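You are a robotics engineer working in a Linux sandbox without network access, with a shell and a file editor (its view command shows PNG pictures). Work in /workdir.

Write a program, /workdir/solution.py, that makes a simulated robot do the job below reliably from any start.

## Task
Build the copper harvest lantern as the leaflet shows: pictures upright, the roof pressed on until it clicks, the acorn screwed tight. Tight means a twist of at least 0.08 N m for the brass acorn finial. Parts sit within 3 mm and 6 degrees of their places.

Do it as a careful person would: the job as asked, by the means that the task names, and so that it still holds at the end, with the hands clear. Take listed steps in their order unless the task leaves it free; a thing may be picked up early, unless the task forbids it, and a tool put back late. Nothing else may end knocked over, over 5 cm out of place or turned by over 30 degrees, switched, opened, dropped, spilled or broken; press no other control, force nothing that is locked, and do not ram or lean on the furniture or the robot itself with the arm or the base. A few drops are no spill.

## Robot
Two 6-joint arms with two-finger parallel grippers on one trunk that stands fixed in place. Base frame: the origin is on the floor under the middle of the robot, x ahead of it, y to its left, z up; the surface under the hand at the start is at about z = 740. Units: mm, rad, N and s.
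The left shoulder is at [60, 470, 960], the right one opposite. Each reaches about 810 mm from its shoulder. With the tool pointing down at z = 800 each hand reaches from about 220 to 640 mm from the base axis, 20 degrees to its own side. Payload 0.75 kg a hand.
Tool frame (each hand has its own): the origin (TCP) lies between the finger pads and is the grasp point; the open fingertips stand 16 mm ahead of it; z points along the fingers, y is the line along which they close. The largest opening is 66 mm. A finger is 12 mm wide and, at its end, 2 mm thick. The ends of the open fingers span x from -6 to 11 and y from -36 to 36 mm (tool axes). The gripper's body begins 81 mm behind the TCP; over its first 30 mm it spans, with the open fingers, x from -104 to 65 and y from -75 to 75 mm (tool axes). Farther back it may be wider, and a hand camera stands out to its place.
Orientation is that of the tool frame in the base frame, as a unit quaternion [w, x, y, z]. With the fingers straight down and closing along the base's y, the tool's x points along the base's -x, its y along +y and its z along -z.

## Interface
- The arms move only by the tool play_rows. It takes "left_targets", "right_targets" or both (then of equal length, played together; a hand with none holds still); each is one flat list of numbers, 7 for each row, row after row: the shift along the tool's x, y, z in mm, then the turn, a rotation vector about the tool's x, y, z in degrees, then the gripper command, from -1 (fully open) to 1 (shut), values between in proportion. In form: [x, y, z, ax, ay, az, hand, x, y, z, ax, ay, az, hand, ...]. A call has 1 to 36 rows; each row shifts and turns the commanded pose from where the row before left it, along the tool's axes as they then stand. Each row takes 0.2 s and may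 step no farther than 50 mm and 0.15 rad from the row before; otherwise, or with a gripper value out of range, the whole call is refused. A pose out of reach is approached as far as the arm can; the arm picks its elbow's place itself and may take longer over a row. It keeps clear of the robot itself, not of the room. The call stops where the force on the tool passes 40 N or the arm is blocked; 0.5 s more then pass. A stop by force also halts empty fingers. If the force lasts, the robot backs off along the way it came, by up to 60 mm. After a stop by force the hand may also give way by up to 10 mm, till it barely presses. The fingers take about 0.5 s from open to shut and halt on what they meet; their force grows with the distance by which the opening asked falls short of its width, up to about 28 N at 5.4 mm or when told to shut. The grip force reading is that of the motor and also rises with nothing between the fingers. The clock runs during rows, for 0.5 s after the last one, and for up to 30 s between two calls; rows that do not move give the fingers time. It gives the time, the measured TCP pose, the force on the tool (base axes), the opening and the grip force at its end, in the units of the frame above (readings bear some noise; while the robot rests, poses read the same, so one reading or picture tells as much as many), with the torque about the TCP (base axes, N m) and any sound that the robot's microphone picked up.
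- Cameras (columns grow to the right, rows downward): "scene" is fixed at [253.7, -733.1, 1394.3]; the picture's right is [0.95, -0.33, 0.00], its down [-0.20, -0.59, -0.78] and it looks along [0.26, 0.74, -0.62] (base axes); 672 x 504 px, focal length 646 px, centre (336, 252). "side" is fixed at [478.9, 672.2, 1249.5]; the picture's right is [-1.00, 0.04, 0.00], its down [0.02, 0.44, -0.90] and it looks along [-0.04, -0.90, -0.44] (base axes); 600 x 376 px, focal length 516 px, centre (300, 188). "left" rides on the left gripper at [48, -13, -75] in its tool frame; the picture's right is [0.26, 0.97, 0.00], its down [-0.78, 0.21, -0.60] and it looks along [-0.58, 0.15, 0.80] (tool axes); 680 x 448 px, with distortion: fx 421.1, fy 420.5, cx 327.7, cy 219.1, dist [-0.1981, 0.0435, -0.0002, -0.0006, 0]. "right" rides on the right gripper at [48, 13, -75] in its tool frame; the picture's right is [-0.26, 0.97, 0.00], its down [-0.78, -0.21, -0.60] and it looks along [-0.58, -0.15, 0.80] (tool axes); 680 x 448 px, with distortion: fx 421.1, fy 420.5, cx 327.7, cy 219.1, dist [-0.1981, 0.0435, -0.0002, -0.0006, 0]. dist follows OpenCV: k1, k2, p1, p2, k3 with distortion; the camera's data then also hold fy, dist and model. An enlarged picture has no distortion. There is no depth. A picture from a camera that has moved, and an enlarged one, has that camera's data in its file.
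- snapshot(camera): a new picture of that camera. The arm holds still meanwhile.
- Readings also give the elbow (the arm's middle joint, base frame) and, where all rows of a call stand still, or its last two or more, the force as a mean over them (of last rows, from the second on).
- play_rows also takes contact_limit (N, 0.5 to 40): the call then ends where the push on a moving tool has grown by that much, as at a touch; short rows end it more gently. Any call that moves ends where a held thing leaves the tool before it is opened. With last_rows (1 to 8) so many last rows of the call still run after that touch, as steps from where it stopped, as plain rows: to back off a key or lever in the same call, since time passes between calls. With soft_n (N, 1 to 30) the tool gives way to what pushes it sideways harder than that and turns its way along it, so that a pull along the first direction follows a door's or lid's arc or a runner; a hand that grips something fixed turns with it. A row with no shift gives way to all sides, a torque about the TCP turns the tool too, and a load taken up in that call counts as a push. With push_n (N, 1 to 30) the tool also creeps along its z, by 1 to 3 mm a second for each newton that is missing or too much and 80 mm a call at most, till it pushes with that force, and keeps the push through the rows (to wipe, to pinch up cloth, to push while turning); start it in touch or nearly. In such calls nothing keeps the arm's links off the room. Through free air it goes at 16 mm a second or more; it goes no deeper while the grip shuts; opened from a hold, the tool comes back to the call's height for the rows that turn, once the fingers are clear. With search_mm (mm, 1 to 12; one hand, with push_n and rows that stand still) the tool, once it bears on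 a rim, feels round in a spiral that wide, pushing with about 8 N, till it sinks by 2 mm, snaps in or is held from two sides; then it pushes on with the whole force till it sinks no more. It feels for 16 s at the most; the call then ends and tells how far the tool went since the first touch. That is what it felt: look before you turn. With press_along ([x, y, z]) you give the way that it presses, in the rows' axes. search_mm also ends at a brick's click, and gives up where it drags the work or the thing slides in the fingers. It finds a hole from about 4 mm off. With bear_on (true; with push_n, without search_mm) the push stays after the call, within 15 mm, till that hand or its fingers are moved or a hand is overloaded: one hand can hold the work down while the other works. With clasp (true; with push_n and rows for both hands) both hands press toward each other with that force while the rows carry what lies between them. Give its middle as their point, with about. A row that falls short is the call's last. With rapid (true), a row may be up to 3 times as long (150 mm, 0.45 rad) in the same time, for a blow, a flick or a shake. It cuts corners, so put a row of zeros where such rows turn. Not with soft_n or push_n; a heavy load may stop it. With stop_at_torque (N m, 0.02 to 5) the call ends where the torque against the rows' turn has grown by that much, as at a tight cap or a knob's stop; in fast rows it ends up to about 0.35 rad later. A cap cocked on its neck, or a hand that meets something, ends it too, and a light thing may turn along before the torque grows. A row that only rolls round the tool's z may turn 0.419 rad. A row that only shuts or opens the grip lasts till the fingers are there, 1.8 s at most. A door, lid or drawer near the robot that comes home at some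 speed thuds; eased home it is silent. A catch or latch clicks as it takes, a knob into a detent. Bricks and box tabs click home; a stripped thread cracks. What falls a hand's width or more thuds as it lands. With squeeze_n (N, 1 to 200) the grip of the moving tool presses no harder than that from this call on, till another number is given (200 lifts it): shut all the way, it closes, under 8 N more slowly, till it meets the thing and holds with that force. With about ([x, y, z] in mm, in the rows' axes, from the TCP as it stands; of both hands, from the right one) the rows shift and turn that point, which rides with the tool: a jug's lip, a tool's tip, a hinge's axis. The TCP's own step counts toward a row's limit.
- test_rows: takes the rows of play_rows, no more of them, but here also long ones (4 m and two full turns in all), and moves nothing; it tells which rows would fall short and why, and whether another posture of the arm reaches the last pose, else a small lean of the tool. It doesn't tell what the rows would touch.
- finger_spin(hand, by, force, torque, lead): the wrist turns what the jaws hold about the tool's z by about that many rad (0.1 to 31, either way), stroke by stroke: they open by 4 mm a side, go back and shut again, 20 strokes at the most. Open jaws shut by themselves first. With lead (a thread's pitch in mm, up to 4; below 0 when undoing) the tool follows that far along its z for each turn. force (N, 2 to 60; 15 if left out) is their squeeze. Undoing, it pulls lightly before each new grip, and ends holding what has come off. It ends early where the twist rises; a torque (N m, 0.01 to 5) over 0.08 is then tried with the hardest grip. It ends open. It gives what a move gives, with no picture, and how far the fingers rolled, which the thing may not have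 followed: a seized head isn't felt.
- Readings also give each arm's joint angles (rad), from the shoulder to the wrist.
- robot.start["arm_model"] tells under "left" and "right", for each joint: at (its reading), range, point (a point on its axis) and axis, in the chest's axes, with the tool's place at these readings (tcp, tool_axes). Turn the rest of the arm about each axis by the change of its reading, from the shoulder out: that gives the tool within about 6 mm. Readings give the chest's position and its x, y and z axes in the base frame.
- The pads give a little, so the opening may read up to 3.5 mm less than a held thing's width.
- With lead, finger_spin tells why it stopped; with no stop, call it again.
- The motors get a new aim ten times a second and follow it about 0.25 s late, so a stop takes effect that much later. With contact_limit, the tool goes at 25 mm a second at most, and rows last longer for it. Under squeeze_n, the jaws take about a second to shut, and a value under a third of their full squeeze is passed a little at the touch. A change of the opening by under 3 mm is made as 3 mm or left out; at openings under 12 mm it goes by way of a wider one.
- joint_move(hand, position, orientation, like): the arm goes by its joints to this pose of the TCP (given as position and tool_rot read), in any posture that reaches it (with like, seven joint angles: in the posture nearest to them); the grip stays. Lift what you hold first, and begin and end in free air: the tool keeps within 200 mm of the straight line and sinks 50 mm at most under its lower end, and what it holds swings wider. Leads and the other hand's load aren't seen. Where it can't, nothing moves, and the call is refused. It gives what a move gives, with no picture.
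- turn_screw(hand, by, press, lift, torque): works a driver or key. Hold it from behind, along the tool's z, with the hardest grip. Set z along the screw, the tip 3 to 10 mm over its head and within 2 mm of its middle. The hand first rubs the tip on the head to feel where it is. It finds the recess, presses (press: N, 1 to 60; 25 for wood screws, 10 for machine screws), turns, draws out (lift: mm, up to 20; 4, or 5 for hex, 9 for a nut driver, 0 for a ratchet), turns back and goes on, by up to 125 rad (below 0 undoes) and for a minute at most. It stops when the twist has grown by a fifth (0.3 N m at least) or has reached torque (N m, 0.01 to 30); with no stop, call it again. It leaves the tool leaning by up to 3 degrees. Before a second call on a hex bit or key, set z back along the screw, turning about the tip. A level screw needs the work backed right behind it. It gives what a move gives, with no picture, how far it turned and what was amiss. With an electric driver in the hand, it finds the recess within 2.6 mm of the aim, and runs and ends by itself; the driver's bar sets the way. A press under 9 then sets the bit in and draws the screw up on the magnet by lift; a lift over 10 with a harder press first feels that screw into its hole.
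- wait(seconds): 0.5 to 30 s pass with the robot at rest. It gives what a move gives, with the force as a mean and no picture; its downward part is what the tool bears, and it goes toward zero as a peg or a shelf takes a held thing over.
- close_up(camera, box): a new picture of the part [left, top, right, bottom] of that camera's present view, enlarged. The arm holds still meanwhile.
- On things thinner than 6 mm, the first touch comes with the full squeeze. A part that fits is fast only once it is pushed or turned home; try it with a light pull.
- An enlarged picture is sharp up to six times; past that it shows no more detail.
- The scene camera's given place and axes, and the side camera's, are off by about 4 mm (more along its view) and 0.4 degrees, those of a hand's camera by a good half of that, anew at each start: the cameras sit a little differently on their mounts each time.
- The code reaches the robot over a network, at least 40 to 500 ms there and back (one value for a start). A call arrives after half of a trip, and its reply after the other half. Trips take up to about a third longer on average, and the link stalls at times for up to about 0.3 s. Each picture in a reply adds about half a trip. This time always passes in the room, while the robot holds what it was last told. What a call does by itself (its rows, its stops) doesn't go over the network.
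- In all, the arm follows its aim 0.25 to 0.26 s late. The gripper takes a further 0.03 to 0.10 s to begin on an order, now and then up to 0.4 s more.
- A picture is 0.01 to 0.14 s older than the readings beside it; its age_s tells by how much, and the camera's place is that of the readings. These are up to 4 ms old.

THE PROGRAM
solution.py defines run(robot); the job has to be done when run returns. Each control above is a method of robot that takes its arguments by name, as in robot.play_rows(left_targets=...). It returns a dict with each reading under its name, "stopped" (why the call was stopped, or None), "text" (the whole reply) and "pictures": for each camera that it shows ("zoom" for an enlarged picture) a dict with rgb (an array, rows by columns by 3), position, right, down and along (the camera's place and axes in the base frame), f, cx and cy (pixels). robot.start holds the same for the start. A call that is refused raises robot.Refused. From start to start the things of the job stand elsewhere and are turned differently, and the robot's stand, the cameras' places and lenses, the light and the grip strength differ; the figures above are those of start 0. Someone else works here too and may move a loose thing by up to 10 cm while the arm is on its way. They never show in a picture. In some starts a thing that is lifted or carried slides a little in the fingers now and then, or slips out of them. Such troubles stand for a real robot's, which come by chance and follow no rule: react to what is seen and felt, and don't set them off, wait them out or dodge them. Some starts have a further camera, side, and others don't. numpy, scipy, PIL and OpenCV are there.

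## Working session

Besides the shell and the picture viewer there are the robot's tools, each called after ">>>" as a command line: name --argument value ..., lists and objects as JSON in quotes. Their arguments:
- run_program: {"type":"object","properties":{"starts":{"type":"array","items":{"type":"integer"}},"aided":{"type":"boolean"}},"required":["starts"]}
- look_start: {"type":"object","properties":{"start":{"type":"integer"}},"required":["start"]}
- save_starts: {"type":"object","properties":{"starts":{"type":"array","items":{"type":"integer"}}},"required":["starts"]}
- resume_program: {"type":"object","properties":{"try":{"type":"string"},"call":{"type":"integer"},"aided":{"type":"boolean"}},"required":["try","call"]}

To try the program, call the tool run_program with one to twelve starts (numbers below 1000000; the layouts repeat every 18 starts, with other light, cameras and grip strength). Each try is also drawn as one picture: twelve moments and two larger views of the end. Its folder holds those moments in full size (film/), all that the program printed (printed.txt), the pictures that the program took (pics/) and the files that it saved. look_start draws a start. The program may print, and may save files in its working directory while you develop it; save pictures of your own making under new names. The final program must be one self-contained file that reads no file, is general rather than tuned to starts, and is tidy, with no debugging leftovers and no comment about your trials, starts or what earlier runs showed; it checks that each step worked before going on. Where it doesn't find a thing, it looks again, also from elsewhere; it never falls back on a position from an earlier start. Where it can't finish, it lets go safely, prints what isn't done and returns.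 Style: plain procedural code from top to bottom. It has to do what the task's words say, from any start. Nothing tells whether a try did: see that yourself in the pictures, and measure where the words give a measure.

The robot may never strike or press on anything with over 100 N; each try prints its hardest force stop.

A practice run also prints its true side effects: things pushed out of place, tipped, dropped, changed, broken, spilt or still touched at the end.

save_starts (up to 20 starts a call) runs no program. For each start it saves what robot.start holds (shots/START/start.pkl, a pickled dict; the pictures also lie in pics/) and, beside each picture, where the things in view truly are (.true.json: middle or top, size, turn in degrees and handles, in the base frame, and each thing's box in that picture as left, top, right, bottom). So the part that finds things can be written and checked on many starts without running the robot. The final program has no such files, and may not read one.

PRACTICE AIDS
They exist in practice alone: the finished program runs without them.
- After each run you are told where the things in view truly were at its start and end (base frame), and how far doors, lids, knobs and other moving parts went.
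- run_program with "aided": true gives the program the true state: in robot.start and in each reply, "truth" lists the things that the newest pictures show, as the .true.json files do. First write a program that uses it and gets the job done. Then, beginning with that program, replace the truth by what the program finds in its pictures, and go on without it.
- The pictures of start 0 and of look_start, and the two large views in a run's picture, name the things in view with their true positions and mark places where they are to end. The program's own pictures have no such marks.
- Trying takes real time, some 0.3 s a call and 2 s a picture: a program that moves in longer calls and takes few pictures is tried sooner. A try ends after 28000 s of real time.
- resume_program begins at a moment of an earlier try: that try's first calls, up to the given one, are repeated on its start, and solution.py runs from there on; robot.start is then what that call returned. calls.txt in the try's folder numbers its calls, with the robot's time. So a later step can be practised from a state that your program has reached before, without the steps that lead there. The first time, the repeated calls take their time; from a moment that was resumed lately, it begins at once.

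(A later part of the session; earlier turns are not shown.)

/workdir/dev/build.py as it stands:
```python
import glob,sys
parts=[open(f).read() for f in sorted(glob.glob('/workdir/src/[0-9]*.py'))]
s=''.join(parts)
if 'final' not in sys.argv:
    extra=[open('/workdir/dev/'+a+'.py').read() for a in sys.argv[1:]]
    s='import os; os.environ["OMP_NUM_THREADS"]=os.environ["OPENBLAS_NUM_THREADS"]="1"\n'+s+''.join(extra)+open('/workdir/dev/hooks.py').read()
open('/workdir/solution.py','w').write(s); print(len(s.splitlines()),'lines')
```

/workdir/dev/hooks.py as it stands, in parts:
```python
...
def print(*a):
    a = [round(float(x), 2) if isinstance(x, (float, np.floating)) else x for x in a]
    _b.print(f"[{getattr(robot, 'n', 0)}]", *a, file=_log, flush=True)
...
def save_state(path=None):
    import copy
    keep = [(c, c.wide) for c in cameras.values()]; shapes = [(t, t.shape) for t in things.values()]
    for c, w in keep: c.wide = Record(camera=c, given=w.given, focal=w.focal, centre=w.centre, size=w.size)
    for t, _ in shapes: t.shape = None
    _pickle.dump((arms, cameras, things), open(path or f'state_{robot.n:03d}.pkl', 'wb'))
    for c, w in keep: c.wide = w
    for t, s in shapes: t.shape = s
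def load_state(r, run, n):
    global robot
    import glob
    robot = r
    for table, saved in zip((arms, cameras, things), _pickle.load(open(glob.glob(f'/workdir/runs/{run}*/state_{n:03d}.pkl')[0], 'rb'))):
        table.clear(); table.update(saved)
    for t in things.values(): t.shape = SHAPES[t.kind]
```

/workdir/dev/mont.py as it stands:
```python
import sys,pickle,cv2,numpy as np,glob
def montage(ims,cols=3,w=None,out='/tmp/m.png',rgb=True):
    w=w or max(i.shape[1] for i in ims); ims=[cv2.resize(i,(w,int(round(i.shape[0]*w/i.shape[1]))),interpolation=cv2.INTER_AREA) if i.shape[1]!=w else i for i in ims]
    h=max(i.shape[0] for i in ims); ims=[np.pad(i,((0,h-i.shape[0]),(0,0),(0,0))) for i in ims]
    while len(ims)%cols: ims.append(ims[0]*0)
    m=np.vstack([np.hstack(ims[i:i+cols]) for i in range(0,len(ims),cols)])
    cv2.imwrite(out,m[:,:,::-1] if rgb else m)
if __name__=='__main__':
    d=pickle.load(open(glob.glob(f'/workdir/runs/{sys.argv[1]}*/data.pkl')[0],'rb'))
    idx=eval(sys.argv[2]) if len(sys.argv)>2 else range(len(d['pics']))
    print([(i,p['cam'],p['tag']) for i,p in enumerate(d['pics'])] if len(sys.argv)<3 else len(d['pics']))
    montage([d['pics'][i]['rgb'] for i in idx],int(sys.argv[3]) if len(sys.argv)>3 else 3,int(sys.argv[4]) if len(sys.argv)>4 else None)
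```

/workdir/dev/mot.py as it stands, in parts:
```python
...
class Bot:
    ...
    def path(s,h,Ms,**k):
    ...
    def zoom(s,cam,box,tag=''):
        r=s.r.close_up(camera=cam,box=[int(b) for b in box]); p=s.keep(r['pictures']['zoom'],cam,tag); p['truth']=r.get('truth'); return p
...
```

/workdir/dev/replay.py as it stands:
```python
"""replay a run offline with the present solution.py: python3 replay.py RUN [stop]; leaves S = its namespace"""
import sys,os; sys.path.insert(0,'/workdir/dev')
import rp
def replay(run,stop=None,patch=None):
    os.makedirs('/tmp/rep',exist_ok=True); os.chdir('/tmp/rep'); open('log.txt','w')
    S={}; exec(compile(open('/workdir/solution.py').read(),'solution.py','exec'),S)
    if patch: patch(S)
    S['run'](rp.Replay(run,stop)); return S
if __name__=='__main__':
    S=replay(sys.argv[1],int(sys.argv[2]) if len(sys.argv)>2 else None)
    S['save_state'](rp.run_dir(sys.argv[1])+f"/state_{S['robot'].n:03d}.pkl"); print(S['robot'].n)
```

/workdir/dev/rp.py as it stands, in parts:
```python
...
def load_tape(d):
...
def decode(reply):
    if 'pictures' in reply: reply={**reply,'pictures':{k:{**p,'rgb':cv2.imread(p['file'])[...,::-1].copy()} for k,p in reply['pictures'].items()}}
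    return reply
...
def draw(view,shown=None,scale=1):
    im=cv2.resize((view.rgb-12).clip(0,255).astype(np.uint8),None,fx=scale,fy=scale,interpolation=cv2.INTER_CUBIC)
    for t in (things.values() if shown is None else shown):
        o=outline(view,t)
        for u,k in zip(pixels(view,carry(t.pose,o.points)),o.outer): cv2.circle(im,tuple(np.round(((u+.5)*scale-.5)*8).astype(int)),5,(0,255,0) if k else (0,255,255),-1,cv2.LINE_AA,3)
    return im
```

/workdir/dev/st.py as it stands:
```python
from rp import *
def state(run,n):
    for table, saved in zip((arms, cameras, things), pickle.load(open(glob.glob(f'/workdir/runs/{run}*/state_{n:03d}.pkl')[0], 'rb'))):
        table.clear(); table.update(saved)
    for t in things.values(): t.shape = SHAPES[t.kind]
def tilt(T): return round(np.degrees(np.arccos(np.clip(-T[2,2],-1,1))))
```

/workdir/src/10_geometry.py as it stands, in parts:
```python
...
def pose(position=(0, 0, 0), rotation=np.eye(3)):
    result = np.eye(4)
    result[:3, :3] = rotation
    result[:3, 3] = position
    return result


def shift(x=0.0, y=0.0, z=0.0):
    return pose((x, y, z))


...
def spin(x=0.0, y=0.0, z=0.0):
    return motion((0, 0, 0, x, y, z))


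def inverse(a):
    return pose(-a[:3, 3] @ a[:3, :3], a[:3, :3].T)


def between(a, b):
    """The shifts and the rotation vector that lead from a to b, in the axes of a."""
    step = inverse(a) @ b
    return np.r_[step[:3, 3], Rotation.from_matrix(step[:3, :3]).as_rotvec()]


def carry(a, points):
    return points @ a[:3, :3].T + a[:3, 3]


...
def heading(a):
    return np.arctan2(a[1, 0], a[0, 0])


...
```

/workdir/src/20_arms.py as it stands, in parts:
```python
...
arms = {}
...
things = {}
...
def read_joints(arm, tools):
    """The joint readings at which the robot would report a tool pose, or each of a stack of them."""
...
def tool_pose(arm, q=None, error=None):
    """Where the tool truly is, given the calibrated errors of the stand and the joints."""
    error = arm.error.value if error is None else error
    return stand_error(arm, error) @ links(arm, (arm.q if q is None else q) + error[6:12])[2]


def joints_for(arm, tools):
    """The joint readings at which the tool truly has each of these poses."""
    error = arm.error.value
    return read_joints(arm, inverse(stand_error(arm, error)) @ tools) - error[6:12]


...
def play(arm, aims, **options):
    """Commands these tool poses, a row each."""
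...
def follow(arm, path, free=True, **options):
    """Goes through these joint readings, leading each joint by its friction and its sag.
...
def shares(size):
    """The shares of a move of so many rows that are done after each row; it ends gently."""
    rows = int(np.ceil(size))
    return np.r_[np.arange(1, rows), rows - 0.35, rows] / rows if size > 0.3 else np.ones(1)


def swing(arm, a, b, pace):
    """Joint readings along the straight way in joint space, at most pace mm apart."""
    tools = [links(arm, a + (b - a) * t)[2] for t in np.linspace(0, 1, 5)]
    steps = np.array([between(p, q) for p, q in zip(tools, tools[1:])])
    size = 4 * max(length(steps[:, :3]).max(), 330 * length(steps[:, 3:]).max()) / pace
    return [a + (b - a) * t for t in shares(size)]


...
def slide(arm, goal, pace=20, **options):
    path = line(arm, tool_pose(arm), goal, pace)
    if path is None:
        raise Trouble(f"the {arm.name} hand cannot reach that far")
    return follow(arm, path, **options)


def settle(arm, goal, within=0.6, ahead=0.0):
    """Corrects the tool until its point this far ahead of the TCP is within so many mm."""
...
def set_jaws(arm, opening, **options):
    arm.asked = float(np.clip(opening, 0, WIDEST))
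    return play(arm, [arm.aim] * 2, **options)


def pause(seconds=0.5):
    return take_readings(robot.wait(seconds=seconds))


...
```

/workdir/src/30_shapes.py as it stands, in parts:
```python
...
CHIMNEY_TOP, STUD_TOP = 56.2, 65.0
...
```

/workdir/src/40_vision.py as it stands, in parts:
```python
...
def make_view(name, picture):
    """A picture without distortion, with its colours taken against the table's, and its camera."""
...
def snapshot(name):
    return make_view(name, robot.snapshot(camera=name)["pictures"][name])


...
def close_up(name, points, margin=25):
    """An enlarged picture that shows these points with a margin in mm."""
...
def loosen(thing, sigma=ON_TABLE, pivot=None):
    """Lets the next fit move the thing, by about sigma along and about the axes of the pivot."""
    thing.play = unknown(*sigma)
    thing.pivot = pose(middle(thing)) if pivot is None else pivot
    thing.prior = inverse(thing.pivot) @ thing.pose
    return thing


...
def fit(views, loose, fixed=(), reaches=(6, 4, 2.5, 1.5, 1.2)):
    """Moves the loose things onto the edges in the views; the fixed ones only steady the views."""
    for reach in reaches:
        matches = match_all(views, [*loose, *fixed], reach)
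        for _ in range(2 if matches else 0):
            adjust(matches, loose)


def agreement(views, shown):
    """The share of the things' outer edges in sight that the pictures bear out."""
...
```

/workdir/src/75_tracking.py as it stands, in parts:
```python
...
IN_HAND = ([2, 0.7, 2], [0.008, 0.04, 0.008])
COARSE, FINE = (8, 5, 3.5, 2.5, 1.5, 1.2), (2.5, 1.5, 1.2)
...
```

```bash
cd /workdir; cat > dev/x_b.py <<'E'
def show(reply): return [l for l in reply['text'].split('\n') if not l.startswith(('left_','right_','chest','left j','right j','time'))]
def run(r):
    load_state(r,'021',22)
    thing=things['acorn']; frame=things['frame']; arm=arms['right']
    seat=frame.pose@shift(z=121.5+CHIMNEY_TOP)
    def at(h,roll):
        tool=shift(z=h)@seat@spin(y=np.pi)@shift(z=-20.5)
        q=joints_for(arm,tool); q[5]=arm.side*roll; return q
    def go(q,pace=40,**o): return follow(arm,swing(arm,arm.q,q,pace),free=False,**o)
    def log(tag,reply):
        T=tool_pose(arm); print(tag,'roll %.3f cmd %.3f'%(arm.q[5],read_joints(arm,arm.aim)[5]),'pos',carry(inverse(seat),T[:3,3])-(0,0,20.5),'F',arm.force,'T',reply['right_torque'],arm.opening,show(reply))
    log('hover',go(at(14,-2.7)))
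    h=5
    log('down',go(at(h,-2.7),3))
    for k in range(7):
        for roll in (-1.35,0,1.35,2.7):
            reply=go(at(h,roll),48,stop_at_torque=0.1); log('turn',reply)
            if reply['stopped']: break
        if reply['stopped']: break
        h=carry(inverse(seat),tool_pose(arm)[:3,3])[2]-20.5
        go(at(h,2.7)); arm.load=None
        log('open',set_jaws(arm,38)); pause()
        log('back',go(at(h,-2.7),48))
        set_jaws(arm,0); log('shut',pause()); h-=2.5
        close_up('left',carry(seat,np.array([[0,0,0],[0,0,40]])))
    for k in range(3): log('rest',pause(1))
    close_up('left',carry(seat,np.array([[0,0,0],[0,0,40]])))
    save_state()
E
python3 dev/build.py keep x_b
```

```text
1713 lines
```

>>> resume_program --try "021_start0" --call 528

```text
start 0: the program ran to its end; ended at 975 s after 67 calls; force stops 0; side effects: hl roof is still touched; hl finial is still touched; picture: runs/022_start0/film.png
truly, at the start (base frame, mm): copper lantern frame middle [433.0, -64.0, 804.0], turned -108.0 degrees; slim flameless candle middle [303.0, -191.0, 787.0], turned 74.0 degrees; red berry ring middle [483.0, 68.0, 746.0], turned 41.0 degrees; wide pumpkin pane middle [543.0, -274.0, 803.0], turned -110.0 degrees; wide pumpkin pane middle [471.0, -248.0, 803.0], turned -110.0 degrees; narrow leaf pane middle [507.0, -261.0, 803.0], turned -110.0 degrees; narrow leaf pane middle [436.0, -234.0, 803.0], turned -110.0 degrees; copper lantern roof middle [625.0, 83.0, 772.0], turned -98.0 degrees; brass acorn finial middle [638.0, -207.0, 752.0], turned 47.0 degrees; pane holder middle [491.0, -255.0, 752.0], turned -110.0 degrees
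truly, at the end (base frame, mm): copper lantern frame middle [313.0, -37.0, 804.0], turned -111.0 degrees; slim flameless candle middle [312.0, -37.0, 803.0], turned -157.0 degrees; red berry ring middle [312.0, -38.0, 768.0], turned -69.0 degrees; wide pumpkin pane middle [279.0, -24.0, 811.0], turned 69.0 degrees; wide pumpkin pane middle [346.0, -50.0, 811.0], turned -111.0 degrees; narrow leaf pane middle [330.0, 8.0, 811.0], turned 159.0 degrees; narrow leaf pane middle [295.0, -82.0, 811.0], turned -21.0 degrees; copper lantern roof middle [313.0, -37.0, 894.0], turned -111.0 degrees; brass acorn finial middle [313.0, -37.0, 938.0], turned 15.0 degrees; pane holder middle [490.0, -255.0, 752.0], turned -110.0 degrees
```

```bash
cd /workdir/runs/022_start0; cut -c1-250 log.txt; ls pics | tail -8
```

```text
[1] hover roll -2.702 cmd -2.700 pos [-1.34 -1.94 12.39] F [-0.5 -1.2 -1.7] T [0.06, 0.06, 0.02] 25.8 []
[2] down roll -2.702 cmd -2.700 pos [-0.07 -4.49  5.54] F [ 0.1 -2.3 -3.3] T [0.27, -0.11, -0.06] 25.8 []
[3] turn roll -1.356 cmd -1.350 pos [-2.12 -4.27  5.18] F [-4.  -9.3 -6.4] T [0.19, -0.15, 0.1] 25.8 []
[4] turn roll -0.002 cmd -0.000 pos [-0.89 -5.1   5.29] F [3.5 3.9 0.7] T [0.01, 0.02, 0.03] 25.8 []
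[5] turn roll 1.344 cmd 1.350 pos [-1.34 -5.22  4.87] F [ 1.8  0.5 -1.3] T [0.16, -0.1, 0.0] 25.8 []
[6] turn roll 2.698 cmd 2.700 pos [-0.44 -5.26  4.86] F [ 2.9  3.5 -1.3] T [0.09, -0.14, 0.1] 25.8 []
[8] open roll 2.700 cmd 2.700 pos [-2.32 -3.45  5.21] F [-0.9 -2.7 -2.8] T [0.02, -0.11, -0.05] 37.8 []
[11] back roll -2.700 cmd -2.700 pos [ 1.55 -1.    4.78] F [5.  8.5 0.6] T [0.03, -0.11, -0.07] 37.8 []
[13] shut roll -2.700 cmd -2.700 pos [-0.17 -2.87  4.32] F [ 3.   4.6 -0.3] T [0.21, -0.03, 0.01] 26.1 []
[15] turn roll -1.349 cmd -1.350 pos [-0.13 -4.82  3.06] F [ 0.6 -0.1 -0.1] T [0.04, -0.03, -0.06] 26.1 []
[16] turn roll 0.000 cmd -0.000 pos [-1.66 -5.98  3.31] F [ 1.6 -0.4  0.1] T [-0.16, 0.05, -0.01] 26.1 []
[17] turn roll 1.347 cmd 1.350 pos [-2.11 -7.2   2.77] F [ 1.3 -1.4 -0.6] T [0.05, -0.09, 0.02] 26.1 []
[18] turn roll 2.705 cmd 2.700 pos [-1.02 -6.27  2.91] F [2.2 3.2 1.8] T [-0.08, 0.09, 0.04] 25.9 []
[20] open roll 2.704 cmd 2.700 pos [ 0.24 -2.27  2.92] F [-0.2 -0.6 -0.7] T [-0.13, -0.02, 0.02] 38.1 []
[23] back roll -2.702 cmd -2.700 pos [-0.11 -0.52  3.19] F [ 2.1  3.3 -0.1] T [-0.1, -0.03, 0.0] 38.2 []
[25] shut roll -2.702 cmd -2.700 pos [-1.36 -2.34  3.01] F [-1.9 -6.4 -0.2] T [0.16, -0.11, -0.03] 25.8 []
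[27] turn roll -1.351 cmd -1.350 pos [-1.56 -3.62  1.97] F [-0.3 -2.5 -0.2] T [0.01, -0.02, -0.03] 25.8 []
[28] turn roll -0.003 cmd -0.000 pos [-1.7  -5.13  1.29] F [-1.7 -6.5  0.4] T [0.16, -0.17, 0.05] 25.8 []
[29] turn roll 1.344 cmd 1.350 pos [-1.53 -6.11  1.24] F [ 2.6  0.3 -0.4] T [-0.02, -0.03, 0.04] 25.8 []
[30] turn roll 2.700 cmd 2.700 pos [-1.45 -6.42  0.86] F [ 0.6 -0.9 -0.5] T [-0.1, -0.01, 0.06] 25.8 []
[32] open roll 2.700 cmd 2.700 pos [-0.28 -3.46  0.93] F [3.  5.4 0.5] T [-0.1, -0.04, -0.01] 37.8 []
[35] back roll -2.697 cmd -2.700 pos [-0.47  0.37  1.37] F [-1.4 -0.1 -0.1] T [-0.05, 0.05, -0.13] 37.9 []
[37] shut roll -2.697 cmd -2.700 pos [-0.58 -1.24  0.97] F [-0.5 -1.3  0.1] T [0.08, 0.01, -0.06] 25.8 []
[39] turn roll -1.347 cmd -1.350 pos [-0.22 -2.82  0.03] F [ 0.1 -2.   0. ] T [-0.02, -0.05, -0.02] 25.8 []
[40] turn roll 0.000 cmd -0.000 pos [ 1.1  -5.72 -0.35] F [7.3 9.2 3.7] T [-0.11, 0.14, 0.0] 25.8 []
[41] turn roll 1.349 cmd 1.350 pos [-1.05 -6.07 -0.55] F [ 1.3 -2.1 -0.1] T [-0.02, 0.05, 0.03] 25.8 []
[42] turn roll 2.698 cmd 2.700 pos [-2.13 -4.36 -1.04] F [-2.7 -6.  -0.4] T [0.02, -0.1, 0.01] 25.8 []
[44] open roll 2.698 cmd 2.700 pos [-0.46 -1.72 -0.58] F [ 1.2  1.4 -1. ] T [-0.09, -0.03, -0.03] 37.8 []
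[47] back roll -2.705 cmd -2.700 pos [-0.36 -0.56 -2.97] F [2.7 7.7 0.9] T [-0.09, -0.02, -0.08] 37.8 []
[49] shut roll -2.705 cmd -2.700 pos [-1.19 -1.8  -2.94] F [ 4.5  5.7 -0.6] T [0.09, 0.15, 0.06] 25.8 []
[51] turn roll -1.358 cmd -1.350 pos [ 0.28 -1.82 -3.46] F [ 1.2  1.1 -0.8] T [0.04, -0.08, -0.04] 25.8 []
[52] turn roll -0.007 cmd -0.000 pos [ 0.29 -4.24 -3.23] F [6.8 7.9 1.3] T [-0.1, 0.07, 0.07] 25.8 []
[53] turn roll 1.344 cmd 1.350 pos [-1.83 -6.35 -3.88] F [4.3 4.1 0.3] T [-0.05, 0.0, -0.05] 25.8 []
[54] turn roll 2.695 cmd 2.700 pos [-1.19 -7.12 -3.95] F [1.5 0.6 0.7] T [-0.06, 0.06, -0.02] 25.8 []
[56] open roll 2.695 cmd 2.700 pos [-0.72 -4.   -3.98] F [ 1.4  0.4 -0.4] T [-0.11, -0.02, -0.04] 37.8 []
[59] back roll -2.705 cmd -2.700 pos [ 0.15 -1.53 -3.9 ] F [5.6 8.9 0.7] T [-0.06, 0.11, -0.07] 37.8 []
[61] shut roll -2.705 cmd -2.700 pos [-1.14 -4.77 -4.38] F [5.9 7.7 1.2] T [0.03, 0.05, 0.02] 25.8 []
[63] turn roll -2.278 cmd -2.278 pos [-0.3  -4.72 -4.68] F [-0.9  0.7  1.1] T [-0.08, -0.07, -0.24] 25.9 ['stopped in row 4 (right hand): the torque grew by the amount asked; the commanded pose is now the measured one']
[64] rest roll -2.279 cmd -2.278 pos [-0.41 -4.67 -4.69] F [-0.6  0.2  0. ] T [-0.11, -0.02, -0.25] 25.9 []
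[65] rest roll -2.281 cmd -2.278 pos [-0.4  -4.63 -4.68] F [0.3 0.4 1. ] T [-0.1, 0.01, -0.21] 25.9 []
[66] rest roll -2.281 cmd -2.278 pos [-0.38 -4.72 -4.67] F [-0.2  0.3  0.9] T [-0.12, 0.0, -0.2] 25.9 []
[67] cpu 1
621_zoom.json
621_zoom.png
634_zoom.json
634_zoom.png
646_zoom.json
646_zoom.png
651_zoom.json
651_zoom.png
```

```bash
cd /workdir/dev; python3 - <<'E'
from replay import *
import numpy as np
np.set_printoptions(precision=1,suppress=True,linewidth=200)
def patch(S):
    f=S['follow']
    def follow(arm,path,free=True,**o):
        q0=arm.q.copy(); r=f(arm,path,free,**o)
        if S['robot'].n<32: print(S['robot'].n,'goal-start',((path[-1]-q0)*1000)[:5].round(1),'meas-goal',((arm.q-path[-1])*1000).round(1),'cmd-goal',((S['read_joints'](arm,arm.aim)-path[-1])*1000).round(1))
        return r
    S['follow']=follow
S=replay('022',None,patch); a=S['arms']['right']; print(a.q,a.bias*1000,a.friction*1000)
from mont import montage
import cv2,glob
montage([cv2.imread(f) for f in sorted(glob.glob('/workdir/runs/022*/pics/*zoom.png'))[-6:]],3,450,rgb=False)
E
```

```text
1 goal-start [-1.   0.9 -0.1  4.9 -0.2] meas-goal [-3.3  2.   2.1 -2.4  2.3 -2. ] cmd-goal [ -2.1 -20.1 -11.4   1.5   1.8  -0.3]
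2 goal-start [  3.2   2.8  20.2   2.4 -29.4] meas-goal [-9.5  1.4 -4.1  1.6  1.5 -2. ] cmd-goal [ -2.1 -20.1 -11.3   1.5   1.8  -0.3]
3 goal-start [ 9.5 -1.4  4.1 -1.6 -1.5] meas-goal [-7.3 -2.3  3.2 -4.6  3.1 -6. ] cmd-goal [ -2.1 -20.1 -11.3   1.5   1.8  -0.3]
4 goal-start [ 7.3  2.3 -3.2  4.6 -3.1] meas-goal [-9.5 -0.1 -0.8 -2.2  1.  -2. ] cmd-goal [ -2.1 -20.1 -11.3   1.5   1.8  -0.3]
5 goal-start [ 9.5  0.1  0.8  2.2 -1. ] meas-goal [-9.8 -0.2  0.7 -2.3  1.3 -6. ] cmd-goal [ -2.1 -20.1 -11.3   1.5   1.8  -0.3]
6 goal-start [ 9.8  0.2 -0.7  2.3 -1.3] meas-goal [-10.3  -0.3   1.   -0.7  -3.5  -2. ] cmd-goal [ -2.1 -20.1 -11.3   1.5   1.8  -0.3]
7 goal-start [10.3  0.4 -0.7  0.7  3.1] meas-goal [-10.3  -0.6   1.2  -0.9  -2.    0. ] cmd-goal [ -2.1 -20.1 -11.3   1.5   1.8  -0.3]
11 goal-start [ 7.1  1.5 -0.9  0.8 -6.6] meas-goal [-0.9  2.2 -3.4 -1.3 -4.5  0. ] cmd-goal [ -2.1 -20.1 -11.3   1.5   1.8  -0.3]
15 goal-start [ 5.3 -0.1  6.9  1.  -6.8] meas-goal [-9.5 -0.5 -1.6  0.  -1.4  1. ] cmd-goal [ -2.1 -20.1 -11.3   1.5   1.8  -0.3]
16 goal-start [ 9.5  0.5  1.6 -0.   1.4] meas-goal [-10.9  -0.3  -2.7  -3.8   6.5   0. ] cmd-goal [ -2.1 -20.1 -11.3   1.5   1.8  -0.3]
17 goal-start [10.9  0.3  2.7  3.8 -6.5] meas-goal [-12.8  -2.3   2.5  -5.5   1.4  -3. ] cmd-goal [ -2.1 -20.1 -11.3   1.5   1.8  -0.3]
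18 goal-start [12.8  2.3 -2.5  5.5 -1.4] meas-goal [-11.3  -0.4  -1.2  -3.6   1.2   5. ] cmd-goal [ -2.1 -20.1 -11.3   1.5   1.8  -0.3]
19 goal-start [11.3  0.1 -0.1  3.6  0.4] meas-goal [-11.1  -0.1   0.1  -4.   -0.4   4. ] cmd-goal [ -2.1 -20.1 -11.3   1.5   1.8  -0.3]
23 goal-start [ 4.6 -0.8  1.8 -0.7  1.4] meas-goal [-0.8 -2.2  2.8 -0.7 -3.2 -2. ] cmd-goal [ -2.1 -20.1 -11.3   1.5   1.8  -0.3]
27 goal-start [  5.4   1.1   7.   -1.  -13.5] meas-goal [-6.8 -2.3 -1.4 -2.3  6.6 -1. ] cmd-goal [ -2.1 -20.1 -11.3   1.5   1.8  -0.3]
28 goal-start [ 6.8  2.3  1.4  2.3 -6.6] meas-goal [-10.2  -1.5  -0.5  -1.3   4.8  -3. ] cmd-goal [ -2.1 -20.1 -11.3   1.5   1.8  -0.3]
29 goal-start [10.2  1.5  0.5  1.3 -4.8] meas-goal [-11.3  -1.   -1.1  -3.4   3.8  -6. ] cmd-goal [ -2.1 -20.1 -11.3   1.5   1.8  -0.3]
30 goal-start [11.3  1.   1.1  3.4 -3.8] meas-goal [-11.5  -1.4   0.8  -4.2   0.8   0. ] cmd-goal [ -2.1 -20.1 -11.3   1.5   1.8  -0.3]
31 goal-start [11.5  1.2 -1.9  4.2  0.5] meas-goal [-11.4  -0.3  -0.   -3.6   1.6   0. ] cmd-goal [ -2.1 -20.1 -11.3   1.5   1.8  -0.3]
[ 1.08  0.54  1.22 -0.06  1.38 -2.28] [-2.08  1.58 -1.56  1.46  1.79 -0.34] [ 4.04 12.27  8.22  1.89  6.    5.93]
```

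View /tmp/m.png

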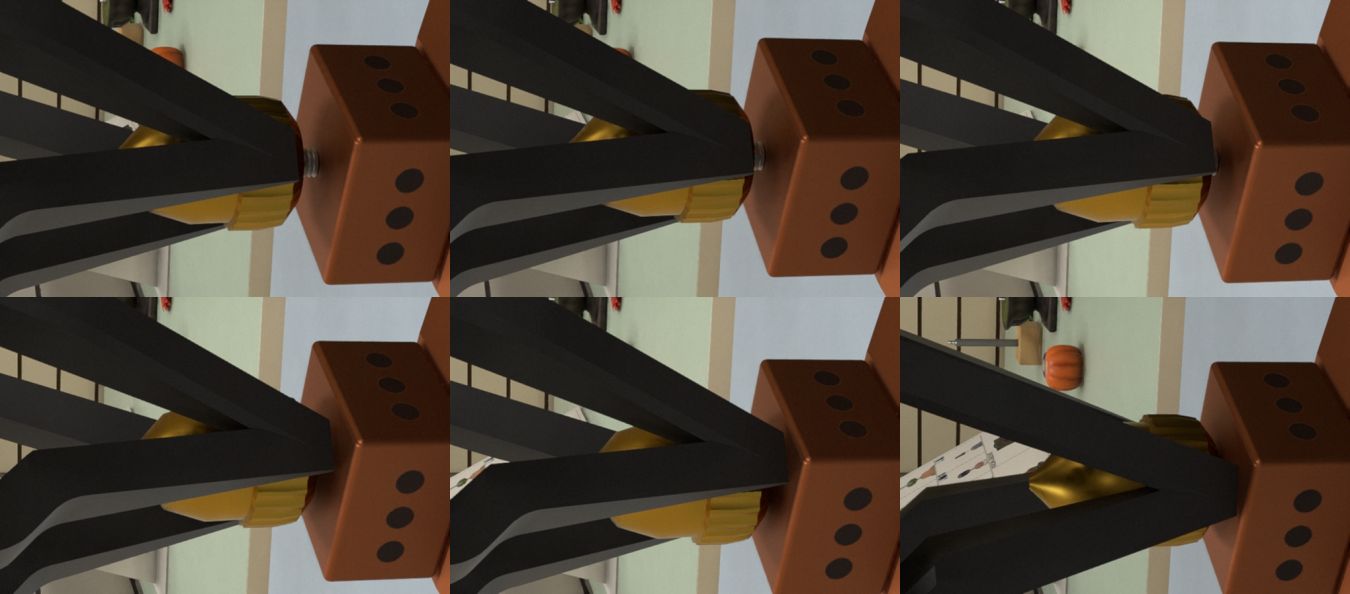

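```bash
cd /workdir/dev; python3 - <<'E'
from st import *
state('021',22); roof=things['roof']; frame=things['frame']; ac=things['acorn']
print('roof in frame',between(frame.pose,roof.pose),frame.pose[:3,3],np.degrees(heading(frame.pose)), 'held',between(np.eye(4),ac.held), 'q',arms['right'].q)
seat=frame.pose.copy(); r0=roof.pose
del things['acorn']
for run in ('021','022'):
  for n,(nm,k,r) in enumerate(load_tape(run)):
    if nm=='close_up':
        v=make_view(k['camera'],decode(r)['pictures']['zoom']); roof.pose=r0 if run=='021' else roof.pose
        fit([v],[loosen(roof,([8,8,.3],[.002,.002,.1]))],reaches=(8,5,3,2,1.2))
        print(run,n,k['camera'],between(seat,roof.pose)*[1,1,1,57,57,57],round(agreement([v],[roof]),2),carry(inverse(seat),v.pose[:3,3]).round())
E
```

```text
roof in frame [  0.74   0.03 121.48   0.     0.01   0.  ] [298.68 -32.61 740.96] 70.563573923074 held [ 0.59  0.09 18.89 -1.57 -2.72  0.  ] q [ 1.09  0.53  1.17 -0.07  1.44  0.83]
021 20 scene [ -2.06  -0.09 121.54   0.04   0.55   0.32] 0.87 [-681. -188.  656.]
021 21 right [  0.08   0.32 121.56   0.06   0.57   0.4 ] 0.7 [-13.  46. 287.]
021 22 left [  0.22   0.48 121.52   0.01   0.61  -0.15] 0.81 [179. 127. 245.]
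021 26 scene [ -1.81  -0.03 121.56   0.03   0.56   0.37] 0.84 [-681. -188.  656.]
021 27 right [  0.5    0.62 121.51   0.08   0.56   0.38] 0.66 [-13.  46. 278.]
021 28 left [  0.66   0.57 121.49   0.02   0.62  -0.33] 0.82 [179. 127. 245.]
022 14 left [ -1.55  -4.35 121.64   0.01   0.61  -0.58] 0.84 [179. 128. 245.]
022 26 left [ -3.19  -3.75 121.79   0.02   0.59  -3.1 ] 0.75 [179. 128. 245.]
022 38 left [ -0.71  -3.29 121.89   0.02   0.58  -3.23] 0.84 [179. 128. 245.]
022 50 left [ -0.21  -3.22 121.89   0.02   0.57  -2.95] 0.79 [179. 128. 245.]
022 62 left [  1.29  -6.66 121.92   0.     0.55  -1.75] 0.71 [179. 128. 245.]
022 67 left [  1.7   -6.93 121.92  -0.01   0.53  -1.52] 0.78 [179. 128. 245.]
```

```bash
cd /workdir; cat > dev/x_b.py <<'E'
def show(reply): return [l[:60] for l in reply['text'].split('\n') if not l.startswith(('left_','right_','chest','left j','right j','time'))]
def run(r):
    load_state(r,'021',22)
    thing=things['acorn']; frame=things['frame']; arm=arms['right']; roof=things['roof']
    seat=frame.pose@shift(z=121.5+CHIMNEY_TOP); f0=frame.pose
    def roll_to(roll,pace=0.145,**o):
        q=arm.q.copy(); a=roll-read_joints(arm,arm.aim)[5]
        return play(arm,[arm.aim@spin(z=a*t) for t in shares(abs(a)/pace)],**o)
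    def log(tag,reply,pic=False):
        T=tool_pose(arm); x=''
        if pic:
            vs=[close_up(n,carry(seat,np.array([[0,0,-50],[0,0,40]])),50) for n in ('left','scene')]
            fit(vs,[loosen(roof,([8,8,.3],[.002,.002,.1]))]+([loosen(thing,([5,5,5],[.01,.01,.01]))] if arm.load is None else []),reaches=(5,3,2,1.2))
            x=f"roof {between(f0,roof.pose)[[0,1,5]]*[1,1,57]} acorn {between(roof.pose,thing.pose)[:3]}"
        print(tag,'roll %.3f lag %.0f'%(arm.q[5],1000*(read_joints(arm,arm.aim)[5]-arm.q[5])),'pos',carry(inverse(seat),T[:3,3])-(0,0,18.9),'Fz',arm.force[2],'Tz',reply['right_torque'][2],x,*show(reply))
    log('hover',roll_to(-2.7),True)
    def here(h): T=tool_pose(arm); return pose(np.r_[roof.pose[:2,3],seat[2,3]+18.9+h],T[:3,:3])
    settle(arm,here(13),.4); log('settled',pause(),True)
    log('down',slide(arm,here(4),2,free=False),True)
    for k in range(7):
        reply=roll_to(2.7,0.1,stop_at_torque=0.05); log('turn',reply,True)
        if reply['stopped']: break
        arm.load=None; T=tool_pose(arm); h=5.5-0.9*k
        set_jaws(arm,40)
        roll_to(-2.7); settle(arm,pose(np.r_[T[:2,3],seat[2,3]+18.9+h],tool_pose(arm)[:3,:3]),.5); log('back',pause(),True)
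        set_jaws(arm,0); log('shut',pause())
    save_state()
    for k in range(14):
        play(arm,[arm.aim@spin(z=0.012*(1+k//4))]); log('step',pause(1),k%3==2)
E
python3 dev/build.py keep x_b
```

```text
1714 lines
```

>>> resume_program --try "021_start0" --call 528

```text
start 0: the program ran to its end; ended at 1080 s after 161 calls; force stops 0; side effects: hl finial is still touched; picture: runs/023_start0/film.png
truly, at the start (base frame, mm): copper lantern frame middle [433.0, -64.0, 804.0], turned -108.0 degrees; slim flameless candle middle [303.0, -191.0, 787.0], turned 74.0 degrees; red berry ring middle [483.0, 68.0, 746.0], turned 41.0 degrees; wide pumpkin pane middle [543.0, -274.0, 803.0], turned -110.0 degrees; wide pumpkin pane middle [471.0, -248.0, 803.0], turned -110.0 degrees; narrow leaf pane middle [507.0, -261.0, 803.0], turned -110.0 degrees; narrow leaf pane middle [436.0, -234.0, 803.0], turned -110.0 degrees; copper lantern roof middle [625.0, 83.0, 772.0], turned -98.0 degrees; brass acorn finial middle [638.0, -207.0, 752.0], turned 47.0 degrees; pane holder middle [491.0, -255.0, 752.0], turned -110.0 degrees
truly, at the end (base frame, mm): copper lantern frame middle [305.0, -41.0, 804.0], turned -123.0 degrees; slim flameless candle middle [306.0, -41.0, 803.0], turned -169.0 degrees; red berry ring middle [305.0, -42.0, 768.0], turned -81.0 degrees; wide pumpkin pane middle [276.0, -21.0, 811.0], turned 57.0 degrees; wide pumpkin pane middle [335.0, -61.0, 811.0], turned -123.0 degrees; narrow leaf pane middle [332.0, -2.0, 811.0], turned 147.0 degrees; narrow leaf pane middle [278.0, -81.0, 811.0], turned -33.0 degrees; copper lantern roof middle [305.0, -41.0, 894.0], turned -123.0 degrees; brass acorn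 finial middle [305.0, -41.0, 936.0], turned 92.0 degrees; pane holder middle [490.0, -255.0, 752.0], turned -110.0 degrees
```

```bash
cd /workdir/runs/023_start0; cut -c1-250 log.txt
```

```text
[3] hover roll -2.691 lag -9 pos [ 0.51 -1.29 16.32] Fz -0.4 Tz -0.08 roof [-0.43  0.16  0.42] acorn [ 0.82 -2.07 72.51]
[12] settled roll -2.688 lag 0 pos [-0.03 -0.56 12.91] Fz -0.4 Tz 0.06 roof [-0.35  0.16  0.42] acorn [ 0.52 -1.44 69.07]
[15] down roll -2.684 lag -2 pos [-0.49 -0.25  7.23] Fz -2.3 Tz 0.01 roof [-0.61 -0.16  0.39] acorn [ 0.71 -0.76 63.39]
[19] turn roll 2.691 lag 9 pos [-0.73 -0.4   6.44] Fz 0.3 Tz 0.12 roof [-0.76 -0.16  0.32] acorn [ 0.9  -0.44 62.61]
[31] back roll -2.698 lag 1 pos [-0.11  0.05  5.52] Fz -0.2 Tz -0.04 roof [-0.53 -0.09  0.39] acorn [ 0.68 -0.02 63.06]
[33] shut roll -2.698 lag 1 pos [-0.25 -0.5   5.41] Fz 0.0 Tz 0.04 
[37] turn roll 2.690 lag 10 pos [-1.27 -0.87  4.92] Fz 0.2 Tz 0.12 roof [-1.58 -0.44 -0.49] acorn [ 0.98  0.18 62.21]
[43] back roll -2.691 lag -9 pos [-1.16 -1.33  5.61] Fz -0.1 Tz -0.13 roof [-1.54 -0.64 -0.51] acorn [ 1.09  0.26 62.11]
[45] shut roll -2.697 lag -3 pos [-1.47 -1.03  5.93] Fz -0.8 Tz -0.04 
[49] turn roll 2.698 lag 2 pos [-1.41 -2.09  5.23] Fz 2.1 Tz 0.08 roof [-1.52 -1.52 -0.8 ] acorn [ 1.1   0.26 61.25]
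[61] back roll -2.677 lag -7 pos [-0.8  -2.29  4.79] Fz 0.7 Tz -0.01 roof [-1.5  -1.68 -0.76] acorn [ 0.85  0.27 61.2 ]
[63] shut roll -2.677 lag -7 pos [-1.13 -2.52  4.84] Fz 0.1 Tz 0.04 
[67] turn roll 2.688 lag 12 pos [-1.42 -2.47  4.63] Fz 1.0 Tz 0.16 roof [-1.97 -2.16 -1.39] acorn [ 0.83  0.26 60.54]
[79] back roll -2.688 lag 0 pos [-1.77 -1.33  4.37] Fz -0.7 Tz -0.02 roof [-1.86 -2.16 -1.34] acorn [ 0.63  0.19 60.62]
[81] shut roll -2.688 lag 0 pos [-2.11 -2.77  4.29] Fz 0.0 Tz -0.01 
[85] turn roll 2.700 lag 0 pos [-2.96 -3.69  3.56] Fz 0.1 Tz 0.16 roof [-2.77 -3.1  -2.22] acorn [ 0.58  0.16 59.71]
[94] back roll -2.691 lag -2 pos [-2.81 -3.58  2.12] Fz -0.2 Tz -0.03 roof [-2.75 -3.14 -2.18] acorn [ 0.56  0.22 59.64]
[96] shut roll -2.686 lag -7 pos [-2.82 -3.62  2.2 ] Fz 0.2 Tz 0.1 
[100] turn roll 2.693 lag 7 pos [-3.37 -2.95  1.25] Fz -0.6 Tz 0.15 roof [-3.4  -2.66 -1.71] acorn [ 0.51  0.21 58.98]
[109] back roll -2.683 lag -4 pos [-3.43 -2.63  0.38] Fz -1.4 Tz 0.01 roof [-3.23 -2.56 -1.66] acorn [ 0.57  0.23 58.91]
[111] shut roll -2.683 lag -4 pos [-3.21 -3.14  0.45] Fz 1.4 Tz 0.09 
[115] turn roll 2.704 lag -4 pos [-4.67 -2.91 -0.18] Fz 1.0 Tz 0.2 roof [-4.22 -2.14 -7.62] acorn [ 0.39  0.18 58.21]
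[123] back roll -2.672 lag -10 pos [-4.42 -2.81 -0.04] Fz 0.3 Tz -0.04 roof [-4.32 -2.18 -7.66] acorn [ 0.34  0.27 58.14]
[125] shut roll -2.670 lag -12 pos [-4.58 -3.06  0.05] Fz -0.8 Tz 0.03 
[127] step roll -2.670 lag -0 pos [-4.83 -3.13  0.24] Fz 0.0 Tz 0.14 
[129] step roll -2.656 lag -2 pos [-4.84 -3.46  0.09] Fz -0.4 Tz 0.21 
[133] step roll -2.642 lag -4 pos [-4.81 -3.55  0.1 ] Fz 0.5 Tz 0.2 roof [-4.77 -2.52 -8.15] acorn [ 0.57  0.54 57.91]
[135] step roll -2.637 lag 3 pos [-4.8  -3.51  0.11] Fz -0.4 Tz 0.24 
[137] step roll -2.613 lag 3 pos [-4.79 -3.53  0.14] Fz 0.1 Tz 0.19 
[141] step roll -2.588 lag 2 pos [-4.79 -3.53  0.14] Fz 0.0 Tz 0.25 roof [-4.75 -2.45 -8.2 ] acorn [ 0.77  0.48 58.05]
[143] step roll -2.566 lag 4 pos [-4.81 -3.52  0.15] Fz 0.0 Tz 0.25 
[145] step roll -2.541 lag 3 pos [-4.73 -3.49  0.16] Fz 0.0 Tz 0.26 
[149] step roll -2.505 lag 3 pos [-4.82 -3.52  0.07] Fz 1.1 Tz 0.23 roof [-4.78 -2.49 -8.29] acorn [ 0.73  0.47 57.9 ]
[151] step roll -2.470 lag 4 pos [-4.77 -3.5  -0.01] Fz 1.0 Tz 0.27 
[153] step roll -2.438 lag 8 pos [-4.68 -3.47  0.08] Fz -0.7 Tz 0.33 
[157] step roll -2.398 lag 4 pos [-4.68 -3.47  0.08] Fz -0.3 Tz 0.36 roof [-4.86 -2.15 -9.51] acorn [ 0.93  0.63 57.96]
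[159] step roll -2.358 lag 12 pos [-4.51 -3.4   0.1 ] Fz -0.5 Tz 0.43 
[161] step roll -2.295 lag -3 pos [-4.96 -3.26  0.12] Fz 0.2 Tz 0.25 
[161] cpu 3
```

```bash
cd /workdir; cat > dev/x_b.py <<'E'
def run(r):
    global robot
    robot=r; tot=0
    for k,a in enumerate([1.0]*3+[.3]*4+[.12]*22):
        n=int(np.ceil(a/.1)); rep=r.play_rows(right_targets=[0,0,0,0,0,np.degrees(a)/n,1]*n); tot+=a
        w=r.wait(seconds=1); t=r.snapshot(camera='scene')['truth']
        if k==0: print([x for x in t if 'acorn' in str(x)])
        g=lambda s:[x for x in t if s in str(x)][0]
        f=lambda x:[v for k,v in x.items() if 'turn' in k]
        print('%.2f'%tot,'q6',w['right_joint angles'][6],'Tz',rep['right_torque'][2],w['right_torque'][2],'Fz',w['right_contact_force'][2],f(g('acorn')),f(g('roof')),[l for l in rep['text'].split('\n') if 'heard' in l])
        if w['right_joint angles'][6]>2.95: break
E
python3 dev/build.py keep x_b
```

```text
1696 lines
```

>>> resume_program --try "023_start0" --call 639 --aided true

```text
start 0: the program ran to its end; ended at 1074 s after 57 calls; force stops 0; side effects: hl finial is still touched; picture: runs/024_start0/film.png
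truly, at the start (base frame, mm): copper lantern frame middle [433.0, -64.0, 804.0], turned -108.0 degrees; slim flameless candle middle [303.0, -191.0, 787.0], turned 74.0 degrees; red berry ring middle [483.0, 68.0, 746.0], turned 41.0 degrees; wide pumpkin pane middle [543.0, -274.0, 803.0], turned -110.0 degrees; wide pumpkin pane middle [471.0, -248.0, 803.0], turned -110.0 degrees; narrow leaf pane middle [507.0, -261.0, 803.0], turned -110.0 degrees; narrow leaf pane middle [436.0, -234.0, 803.0], turned -110.0 degrees; copper lantern roof middle [625.0, 83.0, 772.0], turned -98.0 degrees; brass acorn finial middle [638.0, -207.0, 752.0], turned 47.0 degrees; pane holder middle [491.0, -255.0, 752.0], turned -110.0 degrees
truly, at the end (base frame, mm): copper lantern frame middle [307.0, -41.0, 804.0], turned -113.0 degrees; slim flameless candle middle [307.0, -41.0, 803.0], turned -159.0 degrees; red berry ring middle [307.0, -42.0, 768.0], turned -70.0 degrees; wide pumpkin pane middle [274.0, -27.0, 811.0], turned 67.0 degrees; wide pumpkin pane middle [340.0, -55.0, 811.0], turned -113.0 degrees; narrow leaf pane middle [325.0, 2.0, 811.0], turned 157.0 degrees; narrow leaf pane middle [288.0, -86.0, 811.0], turned -23.0 degrees; copper lantern roof middle [307.0, -41.0, 894.0], turned -113.0 degrees; brass acorn finial middle [307.0, -41.0, 936.0], turned 103.0 degrees; pane holder middle [490.0, -255.0, 752.0], turned -110.0 degrees
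```

```bash
cd /workdir/runs/024_start0; cut -c1-350 log.txt
```

```text
[3] [{'name': 'brass acorn finial', 'centre': [307.0, -39.0, 937.0], 'size': [27.0, 27.0, 36.0], 'yaw': 1.0, 'tilt': 0, 'foot_top_z': [919.0, 955.0]}]
[3] 1.00 q6 -1.69 Tz 0.09 0.12 Fz 0.2 [] [] []
[6] 2.00 q6 -0.69 Tz 0.1 0.11 Fz 1.1 [] [] []
[9] 3.00 q6 0.31 Tz 0.14 0.16 Fz -0.4 [] [] []
[12] 3.30 q6 0.61 Tz 0.16 0.09 Fz 1.2 [] [] []
[15] 3.60 q6 0.92 Tz 0.16 0.13 Fz -3.3 [] [] []
[18] 3.90 q6 1.21 Tz 0.12 0.14 Fz -0.4 [] [] []
[21] 4.20 q6 1.51 Tz 0.12 0.14 Fz -0.7 [] [] []
[24] 4.32 q6 1.64 Tz 0.13 0.09 Fz -0.1 [] [] []
[27] 4.44 q6 1.75 Tz 0.12 0.08 Fz -2.2 [] [] []
[30] 4.56 q6 1.88 Tz 0.08 0.06 Fz -2.2 [] [] []
[33] 4.68 q6 2.0 Tz 0.06 0.1 Fz 0.2 [] [] []
[36] 4.80 q6 2.11 Tz 0.12 0.1 Fz 0.7 [] [] []
[39] 4.92 q6 2.23 Tz 0.12 0.14 Fz -0.5 [] [] []
[42] 5.04 q6 2.36 Tz 0.11 0.1 Fz -0.3 [] [] []
[45] 5.16 q6 2.48 Tz 0.16 0.14 Fz 0.2 [] [] []
[48] 5.28 q6 2.59 Tz 0.25 0.16 Fz -0.1 [] [] []
[51] 5.40 q6 2.71 Tz 0.24 0.19 Fz -2.0 [] [] []
[54] 5.52 q6 2.82 Tz 0.31 0.26 Fz 0.9 [] [] []
[57] 5.64 q6 2.95 Tz 0.27 0.24 Fz 1.6 [] [] []
[57] cpu 0
```

```bash
cd /workdir
cd dev; python3 - <<'E'
from st import *
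state('021',22); t=load_tape('021'); ims=[]
vs=[make_view(t[n][1]['camera'],decode(t[n][2])['pictures']['zoom']) for n in (20,21,22)]
fit(vs,[loosen(things['roof']),loosen(things['acorn'],IN_HAND)],reaches=FINE)
print(between(things['roof'].pose,things['acorn'].pose))
ims=[draw(v) for v in vs]
t=load_tape('020'); state('020',52)
vs=[make_view(t[n][1]['camera'],decode(t[n][2])['pictures']['zoom']) for n in (51,52)]
fit(vs,[loosen(things['acorn'])],reaches=FINE)
ims+=[draw(v) for v in vs]
montage(ims,3,640)
E
```

```text
[-1.09 -0.22 72.39 -0.02 -0.01  0.  ]
```

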